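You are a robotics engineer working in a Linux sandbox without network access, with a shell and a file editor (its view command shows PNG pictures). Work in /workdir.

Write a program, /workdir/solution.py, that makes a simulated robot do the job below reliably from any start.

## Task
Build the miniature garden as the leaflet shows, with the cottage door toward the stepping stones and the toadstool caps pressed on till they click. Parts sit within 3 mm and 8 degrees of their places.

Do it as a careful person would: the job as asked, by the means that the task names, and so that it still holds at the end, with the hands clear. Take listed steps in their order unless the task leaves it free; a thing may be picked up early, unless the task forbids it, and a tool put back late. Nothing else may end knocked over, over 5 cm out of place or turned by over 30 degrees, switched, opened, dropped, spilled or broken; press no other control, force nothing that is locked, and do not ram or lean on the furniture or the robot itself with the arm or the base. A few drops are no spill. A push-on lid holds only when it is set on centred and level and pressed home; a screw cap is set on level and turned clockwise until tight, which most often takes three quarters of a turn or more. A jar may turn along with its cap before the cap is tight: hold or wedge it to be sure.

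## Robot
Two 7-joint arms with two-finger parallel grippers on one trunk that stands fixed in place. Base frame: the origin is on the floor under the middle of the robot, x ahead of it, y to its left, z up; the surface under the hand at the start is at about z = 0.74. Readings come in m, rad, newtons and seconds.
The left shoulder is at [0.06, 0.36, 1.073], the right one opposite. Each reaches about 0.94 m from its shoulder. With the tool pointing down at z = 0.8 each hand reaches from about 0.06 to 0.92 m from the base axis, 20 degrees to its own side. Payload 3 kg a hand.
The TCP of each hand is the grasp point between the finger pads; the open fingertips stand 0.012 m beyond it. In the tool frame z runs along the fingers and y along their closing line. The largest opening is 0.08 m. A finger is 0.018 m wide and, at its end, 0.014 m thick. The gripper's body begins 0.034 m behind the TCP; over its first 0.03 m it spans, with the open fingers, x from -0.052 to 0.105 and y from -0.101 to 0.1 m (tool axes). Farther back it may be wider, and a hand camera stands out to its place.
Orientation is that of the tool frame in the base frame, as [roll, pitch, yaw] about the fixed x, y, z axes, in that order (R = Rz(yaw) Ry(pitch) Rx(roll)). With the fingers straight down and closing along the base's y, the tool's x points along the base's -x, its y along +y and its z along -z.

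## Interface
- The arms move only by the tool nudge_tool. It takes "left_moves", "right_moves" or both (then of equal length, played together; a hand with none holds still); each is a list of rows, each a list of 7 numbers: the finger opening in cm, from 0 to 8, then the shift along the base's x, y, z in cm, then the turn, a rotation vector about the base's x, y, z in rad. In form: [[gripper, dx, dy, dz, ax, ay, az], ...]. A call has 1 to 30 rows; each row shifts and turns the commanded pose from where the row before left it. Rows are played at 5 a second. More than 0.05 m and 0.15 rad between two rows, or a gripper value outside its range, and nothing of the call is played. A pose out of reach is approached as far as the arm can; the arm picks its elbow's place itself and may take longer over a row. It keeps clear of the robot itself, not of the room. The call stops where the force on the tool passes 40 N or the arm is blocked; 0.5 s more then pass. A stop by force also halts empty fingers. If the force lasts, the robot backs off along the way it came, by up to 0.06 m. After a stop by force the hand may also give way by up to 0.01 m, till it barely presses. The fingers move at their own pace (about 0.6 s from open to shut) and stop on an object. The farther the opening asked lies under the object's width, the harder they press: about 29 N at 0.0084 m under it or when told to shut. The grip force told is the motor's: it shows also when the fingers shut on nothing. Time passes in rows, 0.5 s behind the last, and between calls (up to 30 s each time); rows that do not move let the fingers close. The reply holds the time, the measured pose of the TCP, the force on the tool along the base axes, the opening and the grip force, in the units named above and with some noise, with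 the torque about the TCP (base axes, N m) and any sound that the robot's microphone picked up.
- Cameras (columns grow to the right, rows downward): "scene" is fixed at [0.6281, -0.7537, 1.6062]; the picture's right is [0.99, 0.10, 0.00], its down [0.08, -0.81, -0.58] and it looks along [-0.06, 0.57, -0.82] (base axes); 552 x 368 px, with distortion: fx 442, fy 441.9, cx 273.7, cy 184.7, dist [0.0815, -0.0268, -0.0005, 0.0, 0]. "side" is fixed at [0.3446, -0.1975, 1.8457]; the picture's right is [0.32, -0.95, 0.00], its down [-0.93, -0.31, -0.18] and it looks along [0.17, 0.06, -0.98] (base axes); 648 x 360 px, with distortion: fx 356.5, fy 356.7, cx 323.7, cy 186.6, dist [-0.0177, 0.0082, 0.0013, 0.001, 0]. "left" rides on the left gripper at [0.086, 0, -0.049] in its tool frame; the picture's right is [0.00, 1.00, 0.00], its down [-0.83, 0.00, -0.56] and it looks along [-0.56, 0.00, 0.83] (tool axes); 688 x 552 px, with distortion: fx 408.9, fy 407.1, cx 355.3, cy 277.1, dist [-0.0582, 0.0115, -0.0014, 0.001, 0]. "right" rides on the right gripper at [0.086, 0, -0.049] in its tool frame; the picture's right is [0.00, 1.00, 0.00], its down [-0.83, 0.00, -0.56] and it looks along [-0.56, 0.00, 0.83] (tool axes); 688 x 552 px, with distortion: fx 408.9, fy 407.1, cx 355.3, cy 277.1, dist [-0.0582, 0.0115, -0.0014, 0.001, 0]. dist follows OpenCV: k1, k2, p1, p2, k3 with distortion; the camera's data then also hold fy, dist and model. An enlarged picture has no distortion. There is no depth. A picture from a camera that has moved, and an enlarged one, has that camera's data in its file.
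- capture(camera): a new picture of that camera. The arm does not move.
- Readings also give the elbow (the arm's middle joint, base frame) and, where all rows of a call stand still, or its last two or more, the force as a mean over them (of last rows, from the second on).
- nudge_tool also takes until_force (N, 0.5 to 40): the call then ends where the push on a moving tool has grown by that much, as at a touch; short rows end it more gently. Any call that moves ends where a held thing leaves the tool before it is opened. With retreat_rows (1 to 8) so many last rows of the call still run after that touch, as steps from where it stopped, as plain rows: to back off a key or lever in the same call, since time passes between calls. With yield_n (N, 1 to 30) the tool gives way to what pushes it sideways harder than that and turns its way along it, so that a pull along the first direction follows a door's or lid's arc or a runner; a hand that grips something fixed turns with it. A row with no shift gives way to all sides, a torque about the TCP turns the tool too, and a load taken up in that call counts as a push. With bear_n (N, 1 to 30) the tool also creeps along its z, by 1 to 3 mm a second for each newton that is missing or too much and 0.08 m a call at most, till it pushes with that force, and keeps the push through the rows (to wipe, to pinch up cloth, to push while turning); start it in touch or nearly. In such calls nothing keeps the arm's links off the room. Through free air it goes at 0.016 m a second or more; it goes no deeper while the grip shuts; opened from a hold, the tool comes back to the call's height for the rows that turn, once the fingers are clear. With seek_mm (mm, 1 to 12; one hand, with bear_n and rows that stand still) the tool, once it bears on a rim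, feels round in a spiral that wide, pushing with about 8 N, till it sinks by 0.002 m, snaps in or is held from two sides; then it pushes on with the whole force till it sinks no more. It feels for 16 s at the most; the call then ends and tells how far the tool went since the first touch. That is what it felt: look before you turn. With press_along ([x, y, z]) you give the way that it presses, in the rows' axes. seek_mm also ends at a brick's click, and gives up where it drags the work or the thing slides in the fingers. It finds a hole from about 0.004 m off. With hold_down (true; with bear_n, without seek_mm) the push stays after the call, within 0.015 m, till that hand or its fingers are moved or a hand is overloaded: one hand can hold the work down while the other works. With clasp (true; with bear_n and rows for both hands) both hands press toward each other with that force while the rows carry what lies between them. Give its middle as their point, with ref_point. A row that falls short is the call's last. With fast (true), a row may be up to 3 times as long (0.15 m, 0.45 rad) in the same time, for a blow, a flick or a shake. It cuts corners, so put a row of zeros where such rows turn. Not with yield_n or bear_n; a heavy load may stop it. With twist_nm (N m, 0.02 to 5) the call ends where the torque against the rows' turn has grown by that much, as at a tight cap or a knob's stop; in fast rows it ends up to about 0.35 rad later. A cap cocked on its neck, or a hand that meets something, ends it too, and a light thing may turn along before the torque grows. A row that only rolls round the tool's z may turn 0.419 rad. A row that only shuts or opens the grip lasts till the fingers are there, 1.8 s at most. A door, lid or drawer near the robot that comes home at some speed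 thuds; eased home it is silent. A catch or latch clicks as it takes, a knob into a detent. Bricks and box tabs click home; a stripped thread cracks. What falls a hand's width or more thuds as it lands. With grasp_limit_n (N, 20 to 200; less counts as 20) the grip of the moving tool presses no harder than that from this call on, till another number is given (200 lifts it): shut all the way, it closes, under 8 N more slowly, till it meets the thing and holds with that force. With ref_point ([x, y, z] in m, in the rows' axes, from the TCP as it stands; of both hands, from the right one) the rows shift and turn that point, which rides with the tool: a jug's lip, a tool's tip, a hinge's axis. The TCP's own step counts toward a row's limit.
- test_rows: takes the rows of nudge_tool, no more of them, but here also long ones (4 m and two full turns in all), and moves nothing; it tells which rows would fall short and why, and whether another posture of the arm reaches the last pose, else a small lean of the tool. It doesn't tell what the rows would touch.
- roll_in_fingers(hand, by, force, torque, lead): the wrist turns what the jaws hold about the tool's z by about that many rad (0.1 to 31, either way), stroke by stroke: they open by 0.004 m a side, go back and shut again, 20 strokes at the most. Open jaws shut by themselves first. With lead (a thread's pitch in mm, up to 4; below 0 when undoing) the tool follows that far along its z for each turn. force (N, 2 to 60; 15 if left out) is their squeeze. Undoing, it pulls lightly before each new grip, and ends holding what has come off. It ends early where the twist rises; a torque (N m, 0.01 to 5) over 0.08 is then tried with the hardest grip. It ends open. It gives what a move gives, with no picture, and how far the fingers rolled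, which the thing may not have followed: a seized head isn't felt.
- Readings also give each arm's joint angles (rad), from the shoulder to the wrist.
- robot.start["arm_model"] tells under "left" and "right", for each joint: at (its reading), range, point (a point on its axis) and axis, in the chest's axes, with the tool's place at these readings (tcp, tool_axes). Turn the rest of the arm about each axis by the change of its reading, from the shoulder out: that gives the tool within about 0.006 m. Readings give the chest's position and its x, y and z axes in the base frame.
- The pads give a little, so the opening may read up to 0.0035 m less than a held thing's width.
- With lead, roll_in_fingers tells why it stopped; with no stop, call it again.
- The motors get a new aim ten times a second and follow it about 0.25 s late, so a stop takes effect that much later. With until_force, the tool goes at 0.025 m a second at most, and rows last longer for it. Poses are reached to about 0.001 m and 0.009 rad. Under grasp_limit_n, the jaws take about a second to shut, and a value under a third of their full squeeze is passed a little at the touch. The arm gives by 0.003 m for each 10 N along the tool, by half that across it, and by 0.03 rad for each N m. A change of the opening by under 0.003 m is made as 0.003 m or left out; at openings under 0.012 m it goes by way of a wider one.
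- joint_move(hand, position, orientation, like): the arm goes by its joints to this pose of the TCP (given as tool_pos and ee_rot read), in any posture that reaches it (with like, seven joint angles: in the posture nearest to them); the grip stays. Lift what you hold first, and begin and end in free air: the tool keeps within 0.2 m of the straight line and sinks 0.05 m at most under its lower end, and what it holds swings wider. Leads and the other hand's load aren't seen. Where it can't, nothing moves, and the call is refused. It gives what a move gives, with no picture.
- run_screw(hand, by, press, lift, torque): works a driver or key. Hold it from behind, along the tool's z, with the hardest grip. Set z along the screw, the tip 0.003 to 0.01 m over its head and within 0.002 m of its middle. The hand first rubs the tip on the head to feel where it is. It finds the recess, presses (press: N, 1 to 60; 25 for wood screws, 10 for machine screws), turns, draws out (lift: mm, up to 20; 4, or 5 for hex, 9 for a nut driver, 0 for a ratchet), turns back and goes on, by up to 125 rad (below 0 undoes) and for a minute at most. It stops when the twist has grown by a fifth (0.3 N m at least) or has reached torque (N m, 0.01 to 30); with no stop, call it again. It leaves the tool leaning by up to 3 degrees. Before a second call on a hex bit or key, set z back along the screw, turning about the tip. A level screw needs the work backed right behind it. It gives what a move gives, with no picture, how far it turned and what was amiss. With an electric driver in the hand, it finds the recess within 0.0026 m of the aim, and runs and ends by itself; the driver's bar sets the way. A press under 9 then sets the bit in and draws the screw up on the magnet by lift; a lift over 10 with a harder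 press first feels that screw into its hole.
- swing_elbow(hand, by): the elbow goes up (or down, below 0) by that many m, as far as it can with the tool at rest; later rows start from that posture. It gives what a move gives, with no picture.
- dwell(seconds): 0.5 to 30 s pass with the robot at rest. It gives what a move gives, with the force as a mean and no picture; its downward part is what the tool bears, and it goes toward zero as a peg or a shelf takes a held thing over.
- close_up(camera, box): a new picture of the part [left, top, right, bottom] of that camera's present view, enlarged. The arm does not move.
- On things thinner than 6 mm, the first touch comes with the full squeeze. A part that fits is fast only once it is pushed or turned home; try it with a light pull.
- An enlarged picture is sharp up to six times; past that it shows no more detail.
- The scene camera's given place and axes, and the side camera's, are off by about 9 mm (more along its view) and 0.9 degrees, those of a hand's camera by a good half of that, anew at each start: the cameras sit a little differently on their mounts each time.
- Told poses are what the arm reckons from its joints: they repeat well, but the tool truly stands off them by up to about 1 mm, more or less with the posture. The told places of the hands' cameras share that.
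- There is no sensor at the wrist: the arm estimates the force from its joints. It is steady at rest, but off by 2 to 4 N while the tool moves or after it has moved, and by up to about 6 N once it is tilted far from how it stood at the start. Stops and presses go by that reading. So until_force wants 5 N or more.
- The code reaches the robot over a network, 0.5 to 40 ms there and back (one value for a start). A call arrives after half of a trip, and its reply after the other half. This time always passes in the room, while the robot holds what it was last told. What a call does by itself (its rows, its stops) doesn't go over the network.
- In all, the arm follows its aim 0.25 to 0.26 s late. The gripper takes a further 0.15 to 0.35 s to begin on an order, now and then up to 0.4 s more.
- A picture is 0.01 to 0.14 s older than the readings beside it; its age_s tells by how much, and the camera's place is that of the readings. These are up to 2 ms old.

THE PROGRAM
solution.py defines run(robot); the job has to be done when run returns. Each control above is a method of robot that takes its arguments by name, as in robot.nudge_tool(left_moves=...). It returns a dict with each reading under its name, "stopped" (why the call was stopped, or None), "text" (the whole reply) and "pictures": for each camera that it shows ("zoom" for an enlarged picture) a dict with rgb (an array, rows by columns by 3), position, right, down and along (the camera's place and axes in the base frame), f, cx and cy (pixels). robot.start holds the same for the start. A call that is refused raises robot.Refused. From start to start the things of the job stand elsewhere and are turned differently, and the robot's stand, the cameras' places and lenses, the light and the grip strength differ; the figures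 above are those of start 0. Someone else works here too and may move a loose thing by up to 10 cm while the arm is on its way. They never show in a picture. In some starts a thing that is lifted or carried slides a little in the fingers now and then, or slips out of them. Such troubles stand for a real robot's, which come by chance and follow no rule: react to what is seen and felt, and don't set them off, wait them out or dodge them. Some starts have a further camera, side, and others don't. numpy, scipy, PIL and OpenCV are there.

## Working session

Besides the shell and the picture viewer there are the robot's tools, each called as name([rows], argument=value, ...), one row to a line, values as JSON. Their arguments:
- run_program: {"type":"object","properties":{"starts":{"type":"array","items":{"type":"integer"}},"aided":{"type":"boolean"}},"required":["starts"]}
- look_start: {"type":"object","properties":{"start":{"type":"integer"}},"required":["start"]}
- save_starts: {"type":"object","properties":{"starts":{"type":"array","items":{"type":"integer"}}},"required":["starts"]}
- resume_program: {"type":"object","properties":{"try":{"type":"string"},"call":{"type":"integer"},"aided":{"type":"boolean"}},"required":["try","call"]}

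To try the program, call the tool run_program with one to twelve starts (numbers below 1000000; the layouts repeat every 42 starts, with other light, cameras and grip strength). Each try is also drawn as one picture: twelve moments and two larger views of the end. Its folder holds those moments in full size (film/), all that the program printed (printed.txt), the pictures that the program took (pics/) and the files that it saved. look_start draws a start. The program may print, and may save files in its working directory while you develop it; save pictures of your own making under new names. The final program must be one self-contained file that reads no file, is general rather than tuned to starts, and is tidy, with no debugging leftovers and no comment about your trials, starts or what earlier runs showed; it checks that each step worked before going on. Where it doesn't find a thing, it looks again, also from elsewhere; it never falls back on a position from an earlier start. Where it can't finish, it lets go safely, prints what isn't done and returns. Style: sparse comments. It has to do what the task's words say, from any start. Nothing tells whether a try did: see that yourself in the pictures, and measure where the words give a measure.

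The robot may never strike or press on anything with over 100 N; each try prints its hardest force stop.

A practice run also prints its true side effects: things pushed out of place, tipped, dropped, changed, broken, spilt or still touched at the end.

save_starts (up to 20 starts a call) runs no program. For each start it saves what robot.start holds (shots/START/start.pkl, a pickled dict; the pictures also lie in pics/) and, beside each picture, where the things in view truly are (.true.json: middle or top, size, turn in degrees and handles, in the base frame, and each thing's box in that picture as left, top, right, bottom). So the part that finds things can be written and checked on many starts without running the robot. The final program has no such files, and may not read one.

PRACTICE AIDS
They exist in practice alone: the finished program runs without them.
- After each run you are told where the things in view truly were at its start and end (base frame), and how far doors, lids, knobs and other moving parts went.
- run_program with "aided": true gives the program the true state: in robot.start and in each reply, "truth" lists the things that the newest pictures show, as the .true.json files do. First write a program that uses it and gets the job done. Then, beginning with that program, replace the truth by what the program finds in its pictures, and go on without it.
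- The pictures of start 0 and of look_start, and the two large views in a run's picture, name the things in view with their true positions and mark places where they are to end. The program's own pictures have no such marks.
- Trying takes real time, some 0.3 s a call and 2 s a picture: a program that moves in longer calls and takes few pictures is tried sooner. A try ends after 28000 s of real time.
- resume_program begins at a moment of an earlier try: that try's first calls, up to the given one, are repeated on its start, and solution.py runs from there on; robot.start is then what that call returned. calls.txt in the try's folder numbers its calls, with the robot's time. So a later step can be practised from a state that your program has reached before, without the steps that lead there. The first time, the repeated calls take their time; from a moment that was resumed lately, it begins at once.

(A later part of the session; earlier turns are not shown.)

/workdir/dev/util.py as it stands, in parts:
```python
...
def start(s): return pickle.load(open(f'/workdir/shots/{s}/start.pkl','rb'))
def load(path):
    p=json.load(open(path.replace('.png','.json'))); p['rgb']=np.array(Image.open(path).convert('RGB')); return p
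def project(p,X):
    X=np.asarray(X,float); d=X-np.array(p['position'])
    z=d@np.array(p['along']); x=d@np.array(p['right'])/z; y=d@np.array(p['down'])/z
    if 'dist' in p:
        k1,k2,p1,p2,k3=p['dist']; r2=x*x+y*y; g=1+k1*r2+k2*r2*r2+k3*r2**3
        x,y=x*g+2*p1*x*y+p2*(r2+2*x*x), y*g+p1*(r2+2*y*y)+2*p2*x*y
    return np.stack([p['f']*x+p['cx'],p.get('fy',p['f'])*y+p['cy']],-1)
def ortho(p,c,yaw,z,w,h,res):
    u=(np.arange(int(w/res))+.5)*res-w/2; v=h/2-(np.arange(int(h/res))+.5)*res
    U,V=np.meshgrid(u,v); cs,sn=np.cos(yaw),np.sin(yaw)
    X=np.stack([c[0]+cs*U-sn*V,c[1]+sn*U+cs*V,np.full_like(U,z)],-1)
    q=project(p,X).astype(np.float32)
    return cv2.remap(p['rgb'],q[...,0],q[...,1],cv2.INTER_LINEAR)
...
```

View /tmp/m1.png

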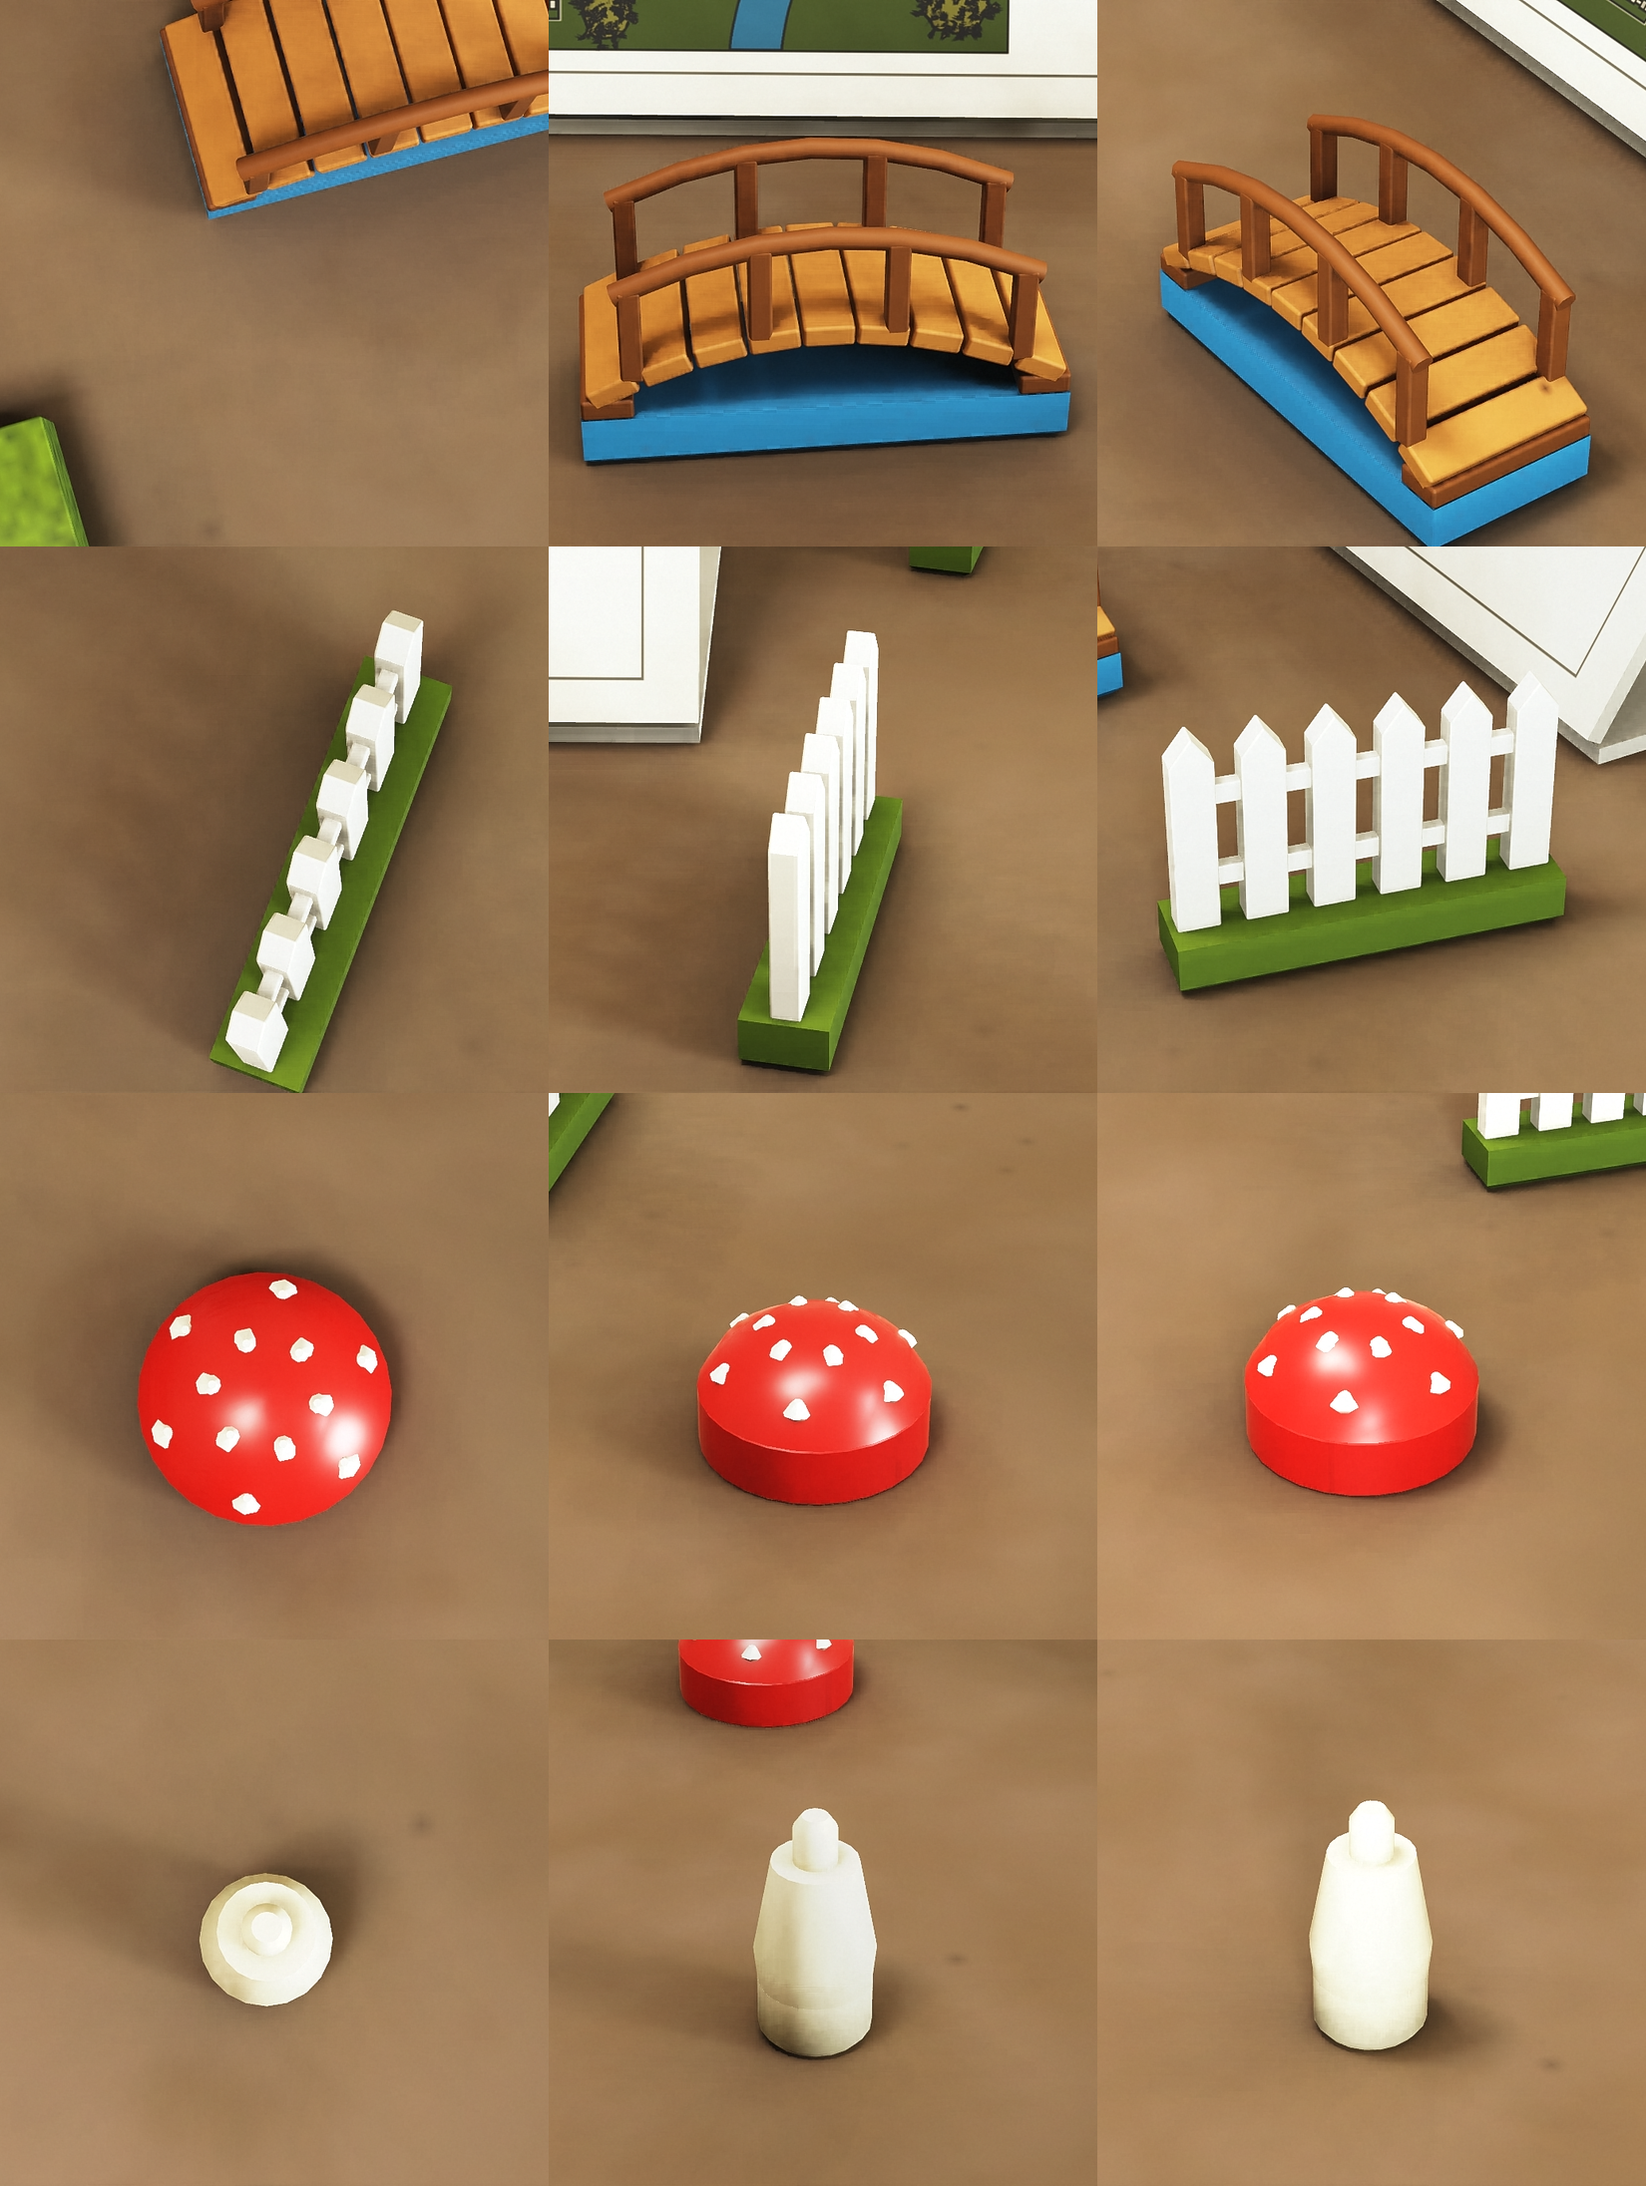

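View /tmp/m2.png

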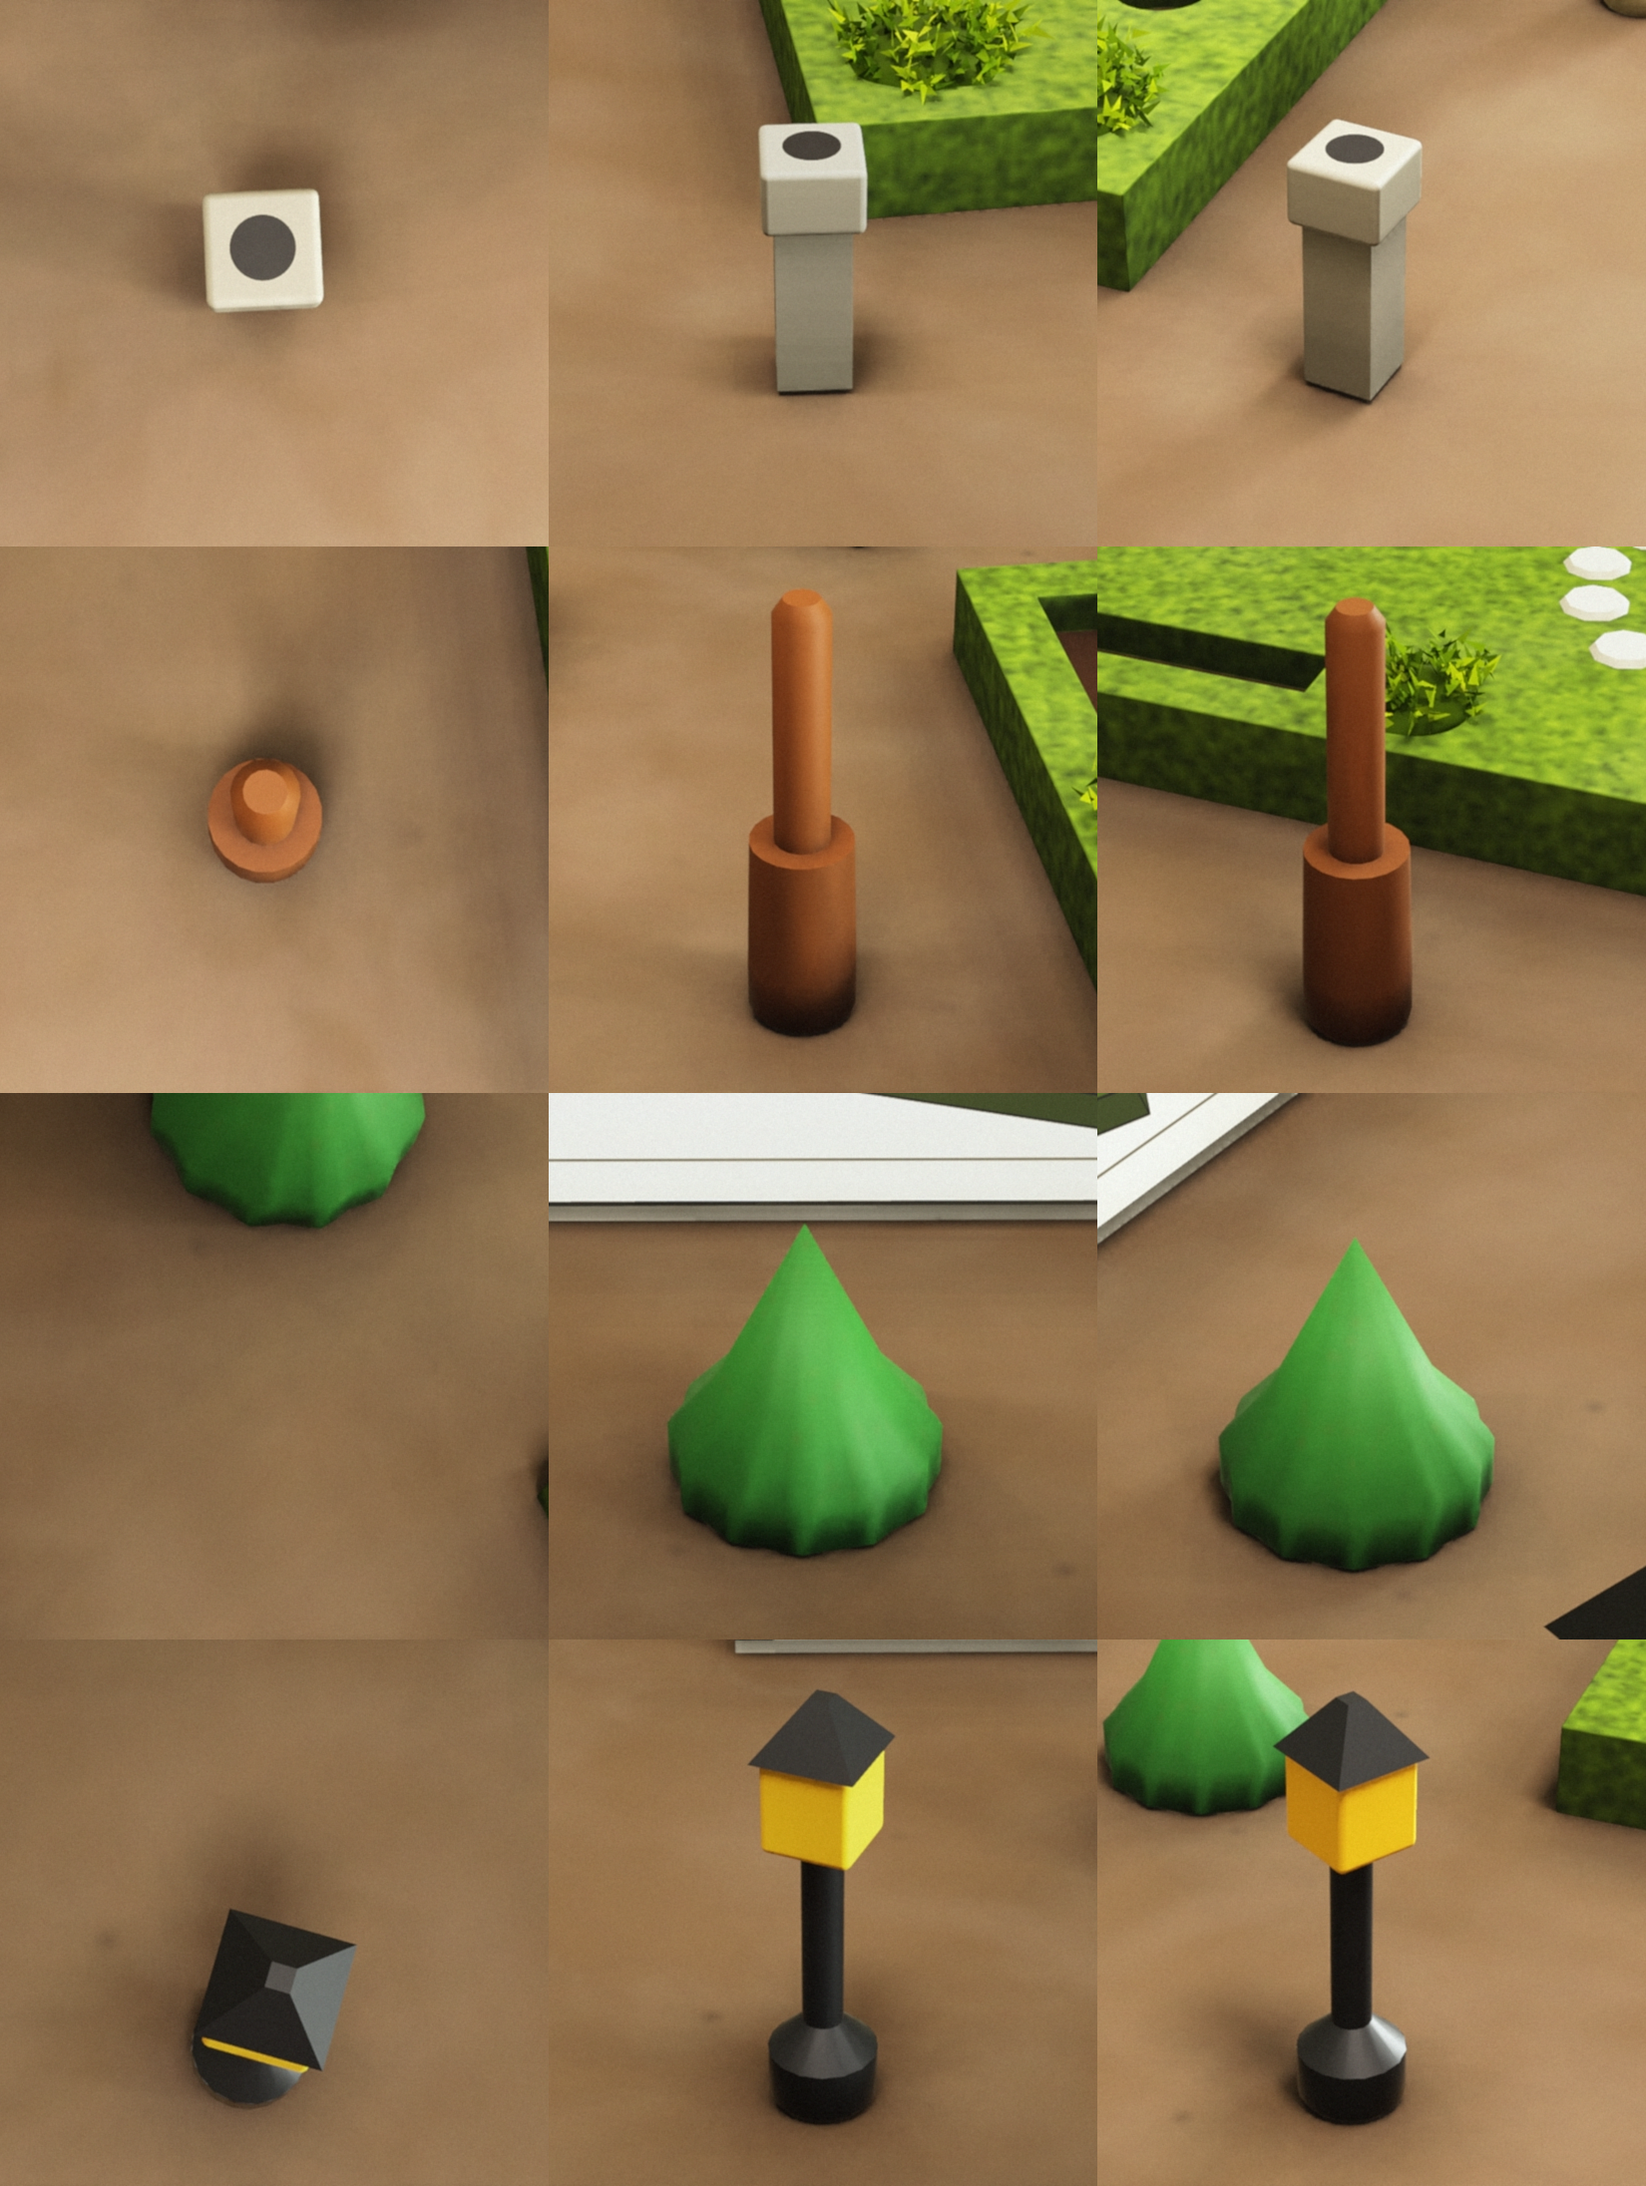

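View /tmp/m3.png

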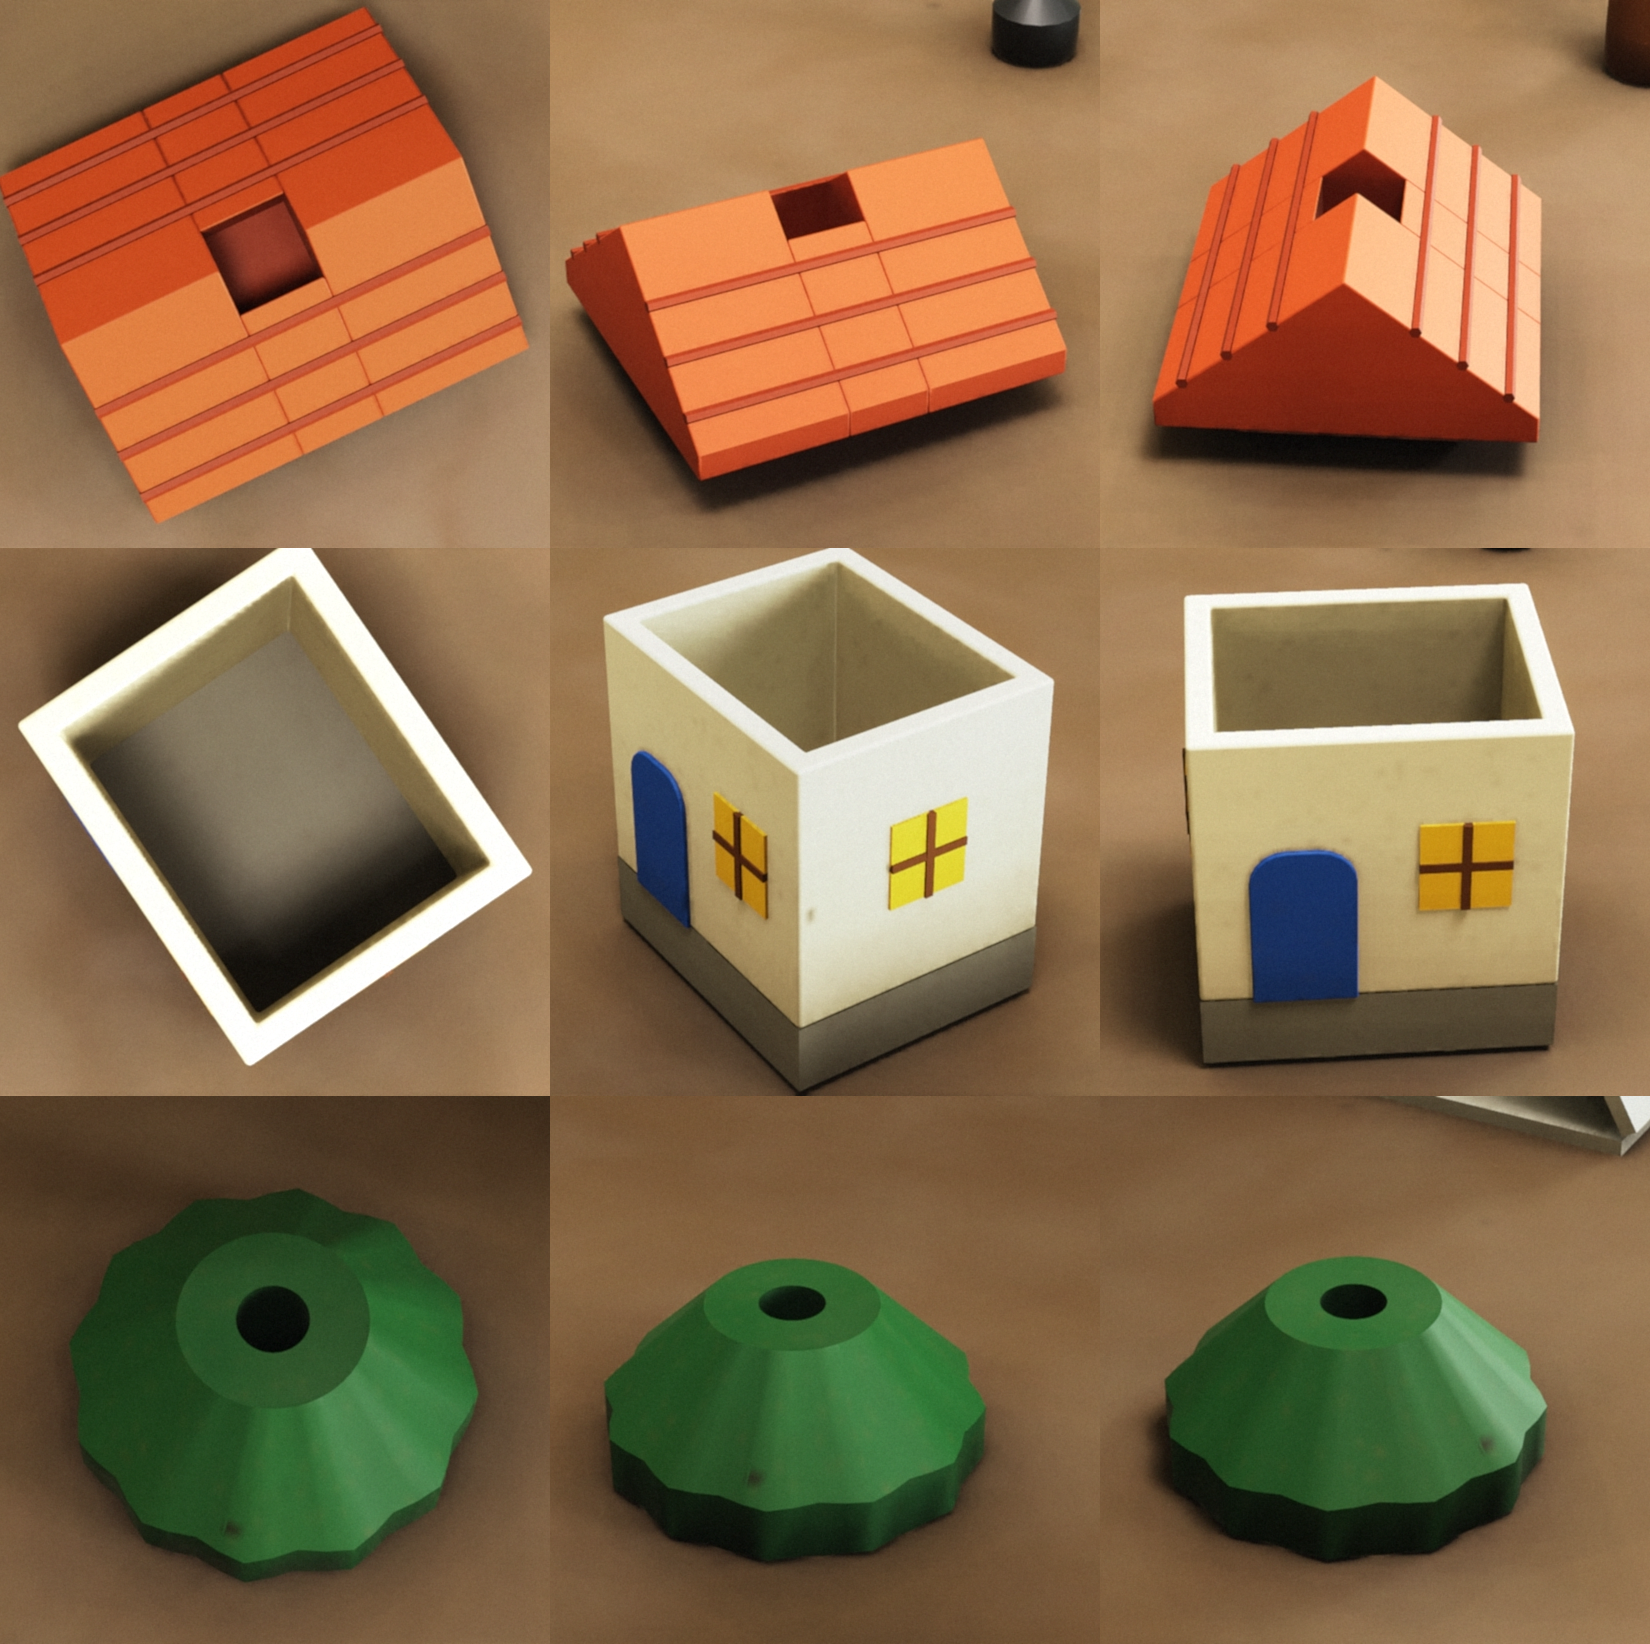

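```bash
cd /workdir/dev; python3 - <<'EOF'
from util import *
from scipy.spatial.transform import Rotation as Rot
np.set_printoptions(precision=5,suppress=True,linewidth=200)
for s in range(0,20,2):
    d=start(s)
    for h in ['left','right']:
        p=d['pictures'][h]; R=Rot.from_euler('xyz',d[h+'_ee_rot']).as_matrix()
        print(s,h,R.T@(p['position']-d[h+'_tool_pos']),R.T@p['along'],R.T@p['right'],p['f'],p['fy'],p['cx'],p['cy'],p['dist'],p['rgb'].shape)
    print('   ',d['chest position'],d['pictures']['scene']['f'],d['pictures']['side']['position'])
V=pickle.load(open('/workdir/runs/004_start0/views.pkl','rb'))
for h in ['left','right']:
    A=np.array([np.r_[v['pose'][1].T@(v['pic']['position']-v['pose'][0]),v['pose'][1].T@v['pic']['along'],v['pose'][1].T@v['pic']['right']] for v in V if v['hand']==h])
    print(np.median(A,0),A.std(0))
EOF
python3 -c "import numba" ; python3 -c "import torch"; python3 -c "import mujoco"; python3 -c "import matplotlib; print('mpl')"; python3 --version; pip list 2>/dev/null | head -40
```

```text
0 left [ 0.0864  -0.00077 -0.0488 ] [-0.5618  0.0002  0.8273] [0.00051 1.      0.00019] 408.9 407.1 355.3 277.1 [-0.0582  0.0115 -0.0014  0.001   0.    ] (552, 688, 3)
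0 right [ 0.0867   0.00026 -0.0482 ] [-0.5618  -0.00152  0.8274 ] [-0.00031  1.       0.00159] 408.9 407.1 355.3 277.1 [-0.0582  0.0115 -0.0014  0.001   0.    ] (552, 688, 3)
    [0.0, -0.0002, 1.0729] 442.0 [ 0.3446 -0.1975  1.8457]
2 left [ 0.0867  -0.00029 -0.04883] [-0.56266  0.0008   0.82668] [-0.00019  1.      -0.00099] 408.9 407.1 355.3 277.1 [-0.0582  0.0115 -0.0014  0.001   0.    ] (552, 688, 3)
2 right [ 0.0865   0.00038 -0.04817] [-0.56205 -0.00016  0.82713] [-0.00031  1.      -0.00001] 408.9 407.1 355.3 277.1 [-0.0582  0.0115 -0.0014  0.001   0.    ] (552, 688, 3)
    [-0.0002, 0.0, 1.0728] 368.9 [0.1669 0.1145 2.1099]
4 left [ 0.0859  -0.00108 -0.0486 ] [-0.5632   0.00146  0.8262 ] [-0.00019  1.      -0.00199] 408.9 407.1 355.3 277.1 [-0.0582  0.0115 -0.0014  0.001   0.    ] (552, 688, 3)
4 right [ 0.0866   0.00008 -0.04813] [-0.56335  0.00098  0.82628] [-0.00049  1.      -0.00161] 408.9 407.1 355.3 277.1 [-0.0582  0.0115 -0.0014  0.001   0.    ] (552, 688, 3)
    [-0.0, -0.0001, 1.073] 332.2 [ 0.3943 -0.8937  1.4913]
6 left [ 0.0872   0.00004 -0.0487 ] [-0.5621  -0.00048  0.8271 ] [-0.00059  1.       0.00021] 408.9 407.1 355.3 277.1 [-0.0582  0.0115 -0.0014  0.001   0.    ] (552, 688, 3)
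6 right [ 0.0861   0.00062 -0.04797] [-0.56185 -0.00066  0.82723] [-0.00089  1.       0.00019] 408.9 407.1 355.3 277.1 [-0.0582  0.0115 -0.0014  0.001   0.    ] (552, 688, 3)
    [-0.0, -0.0, 1.073] 425.9 [ 0.2173 -0.3284  2.1072]
8 left [ 0.0864  -0.00057 -0.0486 ] [-0.5615   0.00117  0.8275 ] [ 0.00099  1.      -0.00081] 408.9 407.1 355.3 277.1 [-0.0582  0.0115 -0.0014  0.001   0.    ] (552, 688, 3)
8 right [ 0.0864   0.00028 -0.04813] [-0.56295 -0.00072  0.82648] [-0.00119  1.      -0.00001] 408.9 407.1 355.3 277.1 [-0.0582  0.0115 -0.0014  0.001   0.    ] (552, 688, 3)
    [-0.0002, -0.0, 1.073] 432.2 [-0.2372  1.1263  1.8705]
10 left [ 0.0868   0.00039 -0.0487 ] [-0.5638   0.00164  0.8259 ] [ 0.00281  1.      -0.00001] 408.9 407.1 355.3 277.1 [-0.0582  0.0115 -0.0014  0.001   0.    ] (552, 688, 3)
10 right [ 0.0857   0.00052 -0.0481 ] [-0.5634   0.00196  0.8262 ] [ 0.00121  1.      -0.00149] 408.9 407.1 355.3 277.1 [-0.0582  0.0115 -0.0014  0.001   0.    ] (552, 688, 3)
    [0.0001, -0.0001, 1.0728] 330.5 [0.0061 0.7653 2.2433]
12 left [ 0.0846   0.00049 -0.0486 ] [-0.561    0.00069  0.8278 ] [0.00131 1.      0.00001] 408.9 407.1 355.3 277.1 [-0.0582  0.0115 -0.0014  0.001   0.    ] (552, 688, 3)
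12 right [ 0.0859  -0.00078 -0.0482 ] [-0.5612   0.00212  0.8277 ] [ 0.00159  1.      -0.00159] 408.9 407.1 355.3 277.1 [-0.0582  0.0115 -0.0014  0.001   0.    ] (552, 688, 3)
    [-0.0, -0.0, 1.073] 346.4 [-0.01   -1.1606  1.8927]
14 left [ 0.0867   0.00084 -0.0488 ] [-0.5622   0.00032  0.827  ] [0.00091 1.      0.00021] 408.9 407.1 355.3 277.1 [-0.0582  0.0115 -0.0014  0.001   0.    ] (552, 688, 3)
14 right [ 0.0854   0.00002 -0.04817] [-0.56195  0.00132  0.82712] [0.00239 1.      0.0001 ] 408.9 407.1 355.3 277.1 [-0.0582  0.0115 -0.0014  0.001   0.    ] (552, 688, 3)
    [0.0002, 0.0, 1.073] 374.2 [ 0.379  -0.1744  1.8027]
16 left [ 0.0869  -0.00072 -0.0485 ] [-0.5623  -0.00026  0.8269 ] [0.00069 1.      0.00089] 408.9 407.1 355.3 277.1 [-0.0582  0.0115 -0.0014  0.001   0.    ] (552, 688, 3)
16 right [ 0.0878   0.00042 -0.0471 ] [-0.5617   0.00036  0.8273 ] [-0.00089  1.      -0.00109] 408.9 407.1 355.3 277.1 [-0.0582  0.0115 -0.0014  0.001   0.    ] (552, 688, 3)
    [0.0002, 0.0001, 1.073] 422.8 [-0.0005  0.9005  1.6089]
18 left [ 0.0853   0.00079 -0.0489 ] [-0.5629  -0.00039  0.8266 ] [0.00009 1.      0.00059] 408.9 407.1 355.3 277.1 [-0.0582  0.0115 -0.0014  0.001   0.    ] (552, 688, 3)
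18 right [ 0.0856  -0.00012 -0.0483 ] [-0.5638   0.00054  0.8259 ] [ 0.00099  1.      -0.00001] 408.9 407.1 355.3 277.1 [-0.0582  0.0115 -0.0014  0.001   0.    ] (552, 688, 3)
    [-0.0001, 0.0, 1.0729] 402.4 [ 0.3429 -0.9452  1.6354]
[ 0.08629 -0.0008  -0.04875 -0.56184 -0.00045  0.82723  0.00033  1.00001  0.00065] [0.00045 0.00029 0.00024 0.00074 0.00071 0.00052 0.00087 0.00003 0.0006 ]
[ 0.08617  0.00031 -0.04822 -0.56146 -0.00016  0.8274   0.00064  1.       0.00052] [0.00051 0.00031 0.00022 0.00082 0.00087 0.00056 0.00078 0.00003 0.00098]
Python 3.13.15Traceback (most recent call last):
  File "<string>", line 1, in <module>
    import numba
ModuleNotFoundError: No module named 'numba'
Traceback (most recent call last):
  File "<string>", line 1, in <module>
    import torch
ModuleNotFoundError: No module named 'torch'
Traceback (most recent call last):
  File "<string>", line 1, in <module>
    import matplotlib; print('mpl')
    ^^^^^^^^^^^^^^^^^
ModuleNotFoundError: No module named 'matplotlib'
```

```bash
cd /workdir/dev; python3 - <<'EOF'
from util import *
from scipy.spatial.transform import Rotation as Rot
np.set_printoptions(precision=2,suppress=True,linewidth=200)
V=pickle.load(open('/workdir/runs/004_start0/views.pkl','rb'))
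a=np.arctan2(.5618,.8273)
M=np.array([[0,1,0],[-np.cos(a),0,-np.sin(a)],[-np.sin(a),0,np.cos(a)]])
for v in V:
    p=v['pic']; Rc=np.array([p['right'],p['down'],p['along']]); Rt=Rc.T@M
    P,R=v['pose']
    e=p['position']-Rt@[0.0863,0,-0.0485]-P
    print(v['hand'],v['name'],P,'world',e*1000,'tool',Rt.T@e*1000,'rot',Rot.from_matrix(Rt@R.T).as_rotvec()*1000,p['age_s'])
EOF
```

```text
right base [ 0.61 -0.08  0.97] world [ 0.07  0.16 -0.6 ] tool [-0.39  0.16  0.46] rot [-2.13 -0.46  2.47] 0.03
right base [ 0.48 -0.08  0.95] world [-0.35  0.36 -0.2 ] tool [0.35 0.36 0.2 ] rot [0.16 1.14 1.01] 0.035
right base [ 0.53 -0.11  0.97] world [-0.37  0.72 -0.42] tool [-0.39  0.74  0.36] rot [-0.77  0.27  1.21] 0.037
right base [ 0.56 -0.07  0.97] world [-0.56  0.91 -0.41] tool [-1.07  0.39 -0.04] rot [ 0.3   0.52 -0.24] 0.026
right base [ 0.56 -0.03  0.89] world [-1.14  0.95 -1.09] tool [-1.54  0.96  0.27] rot [ 0.2  -0.12  1.94] 0.038
right base [ 0.6  -0.1   0.89] world [-0.14 -0.14 -0.46] tool [-0.21 -0.19  0.41] rot [-1.35 -0.09  0.39] 0.042
right base [ 0.55 -0.04  1.  ] world [-0.59 -0.2  -0.22] tool [ 0.06 -0.61  0.24] rot [-2.77  0.27  1.08] 0.013
right bridge [ 0.74 -0.18  0.93] world [ 0.05  0.08 -0.92] tool [-0.46  0.1   0.8 ] rot [-0.37  1.16 -0.13] 0.015
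right bridge [ 0.62 -0.2   0.9 ] world [-0.5   0.43 -0.34] tool [0.59 0.43 0.13] rot [-1.9   1.03  0.31] 0.03
right bridge [ 0.68 -0.31  0.9 ] world [-0.58  0.1  -0.22] tool [0.27 0.56 0.13] rot [ 0.06  0.04 -1.1 ] 0.042
right fence [ 0.78 -0.31  0.92] world [ 0.05  0.41 -0.58] tool [-0.33  0.36  0.51] rot [ 0.53 -0.34  0.21] 0.044
right fence [ 0.64 -0.31  0.9 ] world [-0.29  0.25 -0.57] tool [0.49 0.25 0.42] rot [-1.75  0.33 -0.53] 0.039
right fence [ 0.7  -0.42  0.89] world [-0.32  0.37 -0.39] tool [-0.01  0.46  0.42] rot [-2.05  1.55  1.44] 0.017
right cap [ 0.72 -0.36  0.91] world [-0.19  0.25 -0.66] tool [-0.16  0.25  0.66] rot [-0.21  0.67  1.25] 0.046
right cap [ 0.56 -0.36  0.89] world [-0.31  0.15 -0.36] tool [0.42 0.15 0.22] rot [-0.41  1.23  0.71] 0.041
right cap [ 0.62 -0.47  0.89] world [-0.58  0.3  -0.14] tool [0.08 0.65 0.12] rot [-0.04  0.1  -0.73] 0.043
right stem [ 0.61 -0.37  0.92] world [ 0.08  0.31 -0.4 ] tool [-0.26  0.31  0.31] rot [-0.97  0.66 -0.23] 0.038
right stem [ 0.45 -0.37  0.89] world [-0.35  0.32 -0.08] tool [ 0.35  0.32 -0.06] rot [-1.56  0.47  1.26] 0.033
right stem [ 0.52 -0.48  0.89] world [-0.46  0.34 -0.36] tool [0.07 0.57 0.36] rot [0.77 0.03 0.83] 0.021
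left base [ 0.61 -0.07  0.97] world [ 0.16 -0.85 -0.09] tool [-0.18 -0.85 -0.02] rot [-0.73  1.04  0.19] 0.028
left base [ 0.48 -0.08  0.95] world [-0.35 -0.78  0.21] tool [ 0.35 -0.78 -0.21] rot [-0.53  1.08  0.37] 0.047
left base [ 0.53 -0.04  0.97] world [-0.53 -0.88 -0.13] tool [-0.35 -0.97  0.07] rot [-1.14  0.55  0.89] 0.015
left base [ 0.56 -0.09  0.97] world [-0.93 -1.23  0.36] tool [-1.09 -0.71 -0.91] rot [-1.79  1.41 -0.05] 0.027
left base [ 0.56 -0.12  0.89] world [-0.8  -1.29  0.08] tool [-1.13 -0.56 -0.85] rot [-1.91  0.66  0.23] 0.03
left base [ 0.57 -0.1   0.89] world [-0.57 -1.2   0.33] tool [-0.53 -1.02 -0.75] rot [-0.55  0.08 -0.53] 0.025
left base [ 0.54 -0.11  1.  ] world [-0.29 -0.05  0.29] tool [ 0.25  0.23 -0.23] rot [ 0.18  1.05 -0.52] 0.036
left chimney [ 0.41 -0.01  0.92] world [-0.17 -0.95  0.24] tool [ 0.26 -0.95 -0.12] rot [-0.59 -0.13 -0.74] 0.038
left chimney [ 0.26 -0.01  0.9 ] world [-0.36 -1.06  0.25] tool [ 0.24 -1.06 -0.37] rot [-1.59 -0.94  0.4 ] 0.04
left chimney [0.32 0.1  0.9 ] world [-0.75 -0.95  0.66] tool [-0.66 -1.13 -0.43] rot [-1.26  0.07  1.57] 0.025
left trunk [0.61 0.05 0.94] world [-0.05 -0.65  0.14] tool [ 0.12 -0.65 -0.1 ] rot [-1.16  0.58  0.1 ] 0.016
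left trunk [0.45 0.05 0.91] world [-0.31 -0.53  0.18] tool [ 0.22 -0.53 -0.28] rot [-0.44 -0.2   1.08] 0.022
left trunk [0.51 0.16 0.91] world [-0.51 -0.85  0.57] tool [-0.67 -0.86 -0.35] rot [-1.71  0.69  2.26] 0.033
left top [0.7  0.08 0.92] world [-0.12 -0.91  0.11] tool [-0.14 -0.91 -0.06] rot [-0.68  0.59  1.03] 0.035
left top [0.62 0.04 0.9 ] world [-0.85 -1.03  0.08] tool [ 0.75 -1.04 -0.38] rot [-0.39 -0.12  0.08] 0.021
left top [0.68 0.15 0.9 ] world [-0.27 -0.87  0.49] tool [-0.76 -0.67 -0.22] rot [-1.79  0.51  1.6 ] 0.032
left lamp [0.7  0.12 0.93] world [ 0.15 -0.42  0.24] tool [-0.11 -0.41 -0.28] rot [-1.02  0.1   0.2 ] 0.037
left lamp [0.55 0.11 0.91] world [-0.6  -0.5   0.31] tool [ 0.44 -0.5  -0.52] rot [-0.65  0.49 -0.24] 0.033
left lamp [0.61 0.22 0.91] world [-0.55 -1.01  0.42] tool [-0.71 -0.98 -0.17] rot [-1.77 -0.16  0.63] 0.018
left roof [0.61 0.15 0.92] world [-0.16 -0.6   0.04] tool [ 0.16 -0.6   0.05] rot [-1.15  0.68 -0.02] 0.02
left roof [0.45 0.16 0.89] world [-0.53 -0.76  0.33] tool [ 0.36 -0.76 -0.51] rot [-0.58  0.17 -0.23] 0.022
left roof [0.51 0.26 0.89] world [-0.51 -0.74  0.31] tool [-0.48 -0.81 -0.14] rot [-0.45 -0.11  0.89] 0.033
left cottage [0.66 0.25 0.93] world [-0.35 -0.65 -0.2 ] tool [ 0.2  -0.65  0.34] rot [-0.4   1.38 -0.34] 0.038
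left cottage [0.5  0.25 0.9 ] world [-0.31 -0.55  0.36] tool [ 0.16 -0.55 -0.45] rot [-1.69  0.02 -0.96] 0.016
left cottage [0.57 0.36 0.9 ] world [-0.69 -0.81  0.25] tool [-0.43 -1.   -0.1 ] rot [-1.37  0.74  0.02] 0.021
left tier [0.79 0.23 0.92] world [-0.12 -0.82  0.09] tool [ 0.14 -0.82 -0.07] rot [-1.24  0.58  0.81] 0.019
left tier [0.69 0.23 0.89] world [-0.51 -0.96  0.37] tool [ 0.32 -0.97 -0.54] rot [-1.08  0.74  0.19] 0.038
left tier [0.76 0.34 0.89] world [-0.5  -0.57  0.31] tool [-0.35 -0.72 -0.19] rot [-0.28  1.46  1.63] 0.017
```

```bash
cd /workdir/dev; cat > ba0.py <<'EOF'
from util import *
from scipy.spatial.transform import Rotation as Rot
from scipy.optimize import least_squares
np.set_printoptions(precision=3,suppress=True,linewidth=200)
V=pickle.load(open('/workdir/runs/004_start0/views.pkl','rb'))
def corr(p,x,off=np.zeros(3)):
    R=np.array([p['right'],p['down'],p['along']]); U,_,Vt=np.linalg.svd(R); R=U@Vt
    R2=Rot.from_rotvec(x[3:6]).as_matrix()@R
    q=dict(p); q['position']=p['position']+R.T@x[:3]+off; q['right'],q['down'],q['along']=R2; return q
def ray(p,uv):
    K=np.array([[p['f'],0,p['cx']],[0,p.get('fy',p['f']),p['cy']],[0,0,1]])
    n=cv2.undistortPoints(uv.reshape(-1,1,2).astype(float),K,np.array(p.get('dist',[0,0,0,0,0.]),float)).reshape(-1,2)
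    return np.c_[n,np.ones(len(n))]@np.array([p['right'],p['down'],p['along']])
def hit(p,uv,z):
    d=ray(p,uv); return p['position']+d*((z-p['position'][2])/d[:,2])[:,None]
if __name__=='__main__':
    B=[v for v in V if v['name']=='base']
    c=np.array([0.564,-0.077]); yaw=np.radians(-172); W,H,res=.3,.21,.0005
    def toW(px,z):
        u=(px[:,0]+.5)*res-W/2; v=H/2-(px[:,1]+.5)*res
        return np.c_[c[0]+np.cos(yaw)*u-np.sin(yaw)*v,c[1]+np.sin(yaw)*u+np.cos(yaw)*v,np.full(len(u),z)]
    x=np.zeros(15); zb=0.756
    def cam(v,x): return corr(v['pic'],x[:6] if v['hand']=='right' else x[6:12], x[12:15]*(v['hand']=='left'))
    for it in range(4):
        O=[ortho(cam(v,x),c,yaw,zb,W,H,res) for v in B]
        def prep(o):
            g=o[...,1].astype(np.float32); g=cv2.GaussianBlur(g,(0,0),.8)/(cv2.GaussianBlur(g,(0,0),10)+1); return np.clip(g*300-172,0,255).astype(np.uint8)
        G=[prep(o) for o in O]
        o=O[5].astype(int); m=((o[...,1]>o[...,0]+8)&(o[...,1]>100)).astype(np.uint8); m=cv2.erode(cv2.morphologyEx(m,cv2.MORPH_CLOSE,np.ones((3,3))),np.ones((25,25)))
        pts=np.array([[u,v] for u in range(10,600,14) for v in range(10,420,14) if m[v,u]],np.float32)
        obs=[]
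        for k,v in enumerate(B):
            sh=np.array(cv2.phaseCorrelate(cv2.GaussianBlur(O[5][...,1].astype(np.float32),(0,0),2),cv2.GaussianBlur(O[k][...,1].astype(np.float32),(0,0),2))[0],np.float32) if it==0 else 0
            q,st,err=cv2.calcOpticalFlowPyrLK(G[5],G[k],pts,(pts+sh).astype(np.float32),winSize=(25,25),maxLevel=2 if it==0 else 0,flags=cv2.OPTFLOW_USE_INITIAL_FLOW)
            ok=(st.ravel()==1)&(err.ravel()<14)
            obs.append((ok,project(cam(v,x),toW(q,zb))))
        def res_(y):
            P=np.array([np.where(ok[:,None],hit(cam(v,y),uv,y[15])[:,:2],np.nan) for v,(ok,uv) in zip(B,obs)])
            return (P-np.nanmedian(P,0)[None]*0-np.nanmean(P,0)[None])*1000
        def f(y): r=res_(y); return np.r_[r[np.isfinite(r)],y[12:15]*100]
        y=least_squares(f,np.r_[x,zb],loss='soft_l1',f_scale=.3,x_scale=.001).x; x=y[:15]; zb=y[15]
        r=res_(y); print(it,y*1000,np.nanstd(r),[o[0].sum() for o in obs])
    print(np.nanmedian(r,1)); print(np.nanstd(r,1))
    pickle.dump((x,zb),open('cal0.pkl','wb'))
    O=[ortho(cam(v,x),c,yaw,zb,W,H,.0002) for v in B]
    Image.fromarray(np.median([O[k] for k in (0,4,5,7,11,12,3)],0).astype(np.uint8)).save('/tmp/m.png')
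EOF
python3 ba0.py
```

```text
0 [ -0.753   1.641  -0.169   1.874  -1.243  10.488   1.158   0.33   -5.272  -4.49    6.576  -3.676  -0.572   0.108  -0.332 757.044] 0.8728641423517732 [np.int64(318), np.int64(323), np.int64(328), np.int64(228), np.int64(247), np.int64(333), np.int64(329), np.int64(303), np.int64(320), np.int64(327), np.int64(328), np.int64(22), np.int64(324), np.int64(315)]
1 [ -0.914   1.579  -0.407   2.214  -1.845  11.344   1.084   0.272  -5.548  -4.315   6.344  -2.818  -0.532   0.113  -0.3   757.064] 0.16496981958678286 [np.int64(341), np.int64(339), np.int64(339), np.int64(340), np.int64(334), np.int64(345), np.int64(341), np.int64(341), np.int64(337), np.int64(340), np.int64(341), np.int64(328), np.int64(338), np.int64(340)]
2 [ -0.908   1.583  -0.402   2.194  -1.827  11.421   1.085   0.276  -5.541  -4.332   6.35   -2.741  -0.533   0.112  -0.298 757.06 ] 0.16512122981317037 [np.int64(340), np.int64(338), np.int64(339), np.int64(339), np.int64(334), np.int64(344), np.int64(340), np.int64(340), np.int64(336), np.int64(339), np.int64(340), np.int64(327), np.int64(337), np.int64(339)]
3 [ -0.908   1.583  -0.4     2.193  -1.828  11.414   1.085   0.277  -5.539  -4.335   6.351  -2.749  -0.533   0.112  -0.297 757.059] 0.1651259071163327 [np.int64(340), np.int64(338), np.int64(339), np.int64(339), np.int64(334), np.int64(344), np.int64(340), np.int64(340), np.int64(336), np.int64(339), np.int64(340), np.int64(327), np.int64(337), np.int64(339)]
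[[ 0.052 -0.313]
 [-0.013  0.212]
 [-0.204  0.227]
 [ 0.467 -0.113]
 [-0.093  0.038]
 [-0.117 -0.065]
 [ 0.039 -0.006]
 [-0.135 -0.075]
 [-0.099  0.014]
 [ 0.055  0.065]
 [ 0.016 -0.114]
 [-0.002 -0.02 ]
 [-0.056  0.031]
 [ 0.15   0.1  ]]
[[0.06  0.04 ]
 [0.046 0.045]
 [0.061 0.042]
 [0.102 0.066]
 [0.155 0.099]
 [0.061 0.054]
 [0.059 0.046]
 [0.061 0.062]
 [0.171 0.069]
 [0.053 0.096]
 [0.086 0.076]
 [0.062 0.055]
 [0.103 0.055]
 [0.079 0.068]]
```

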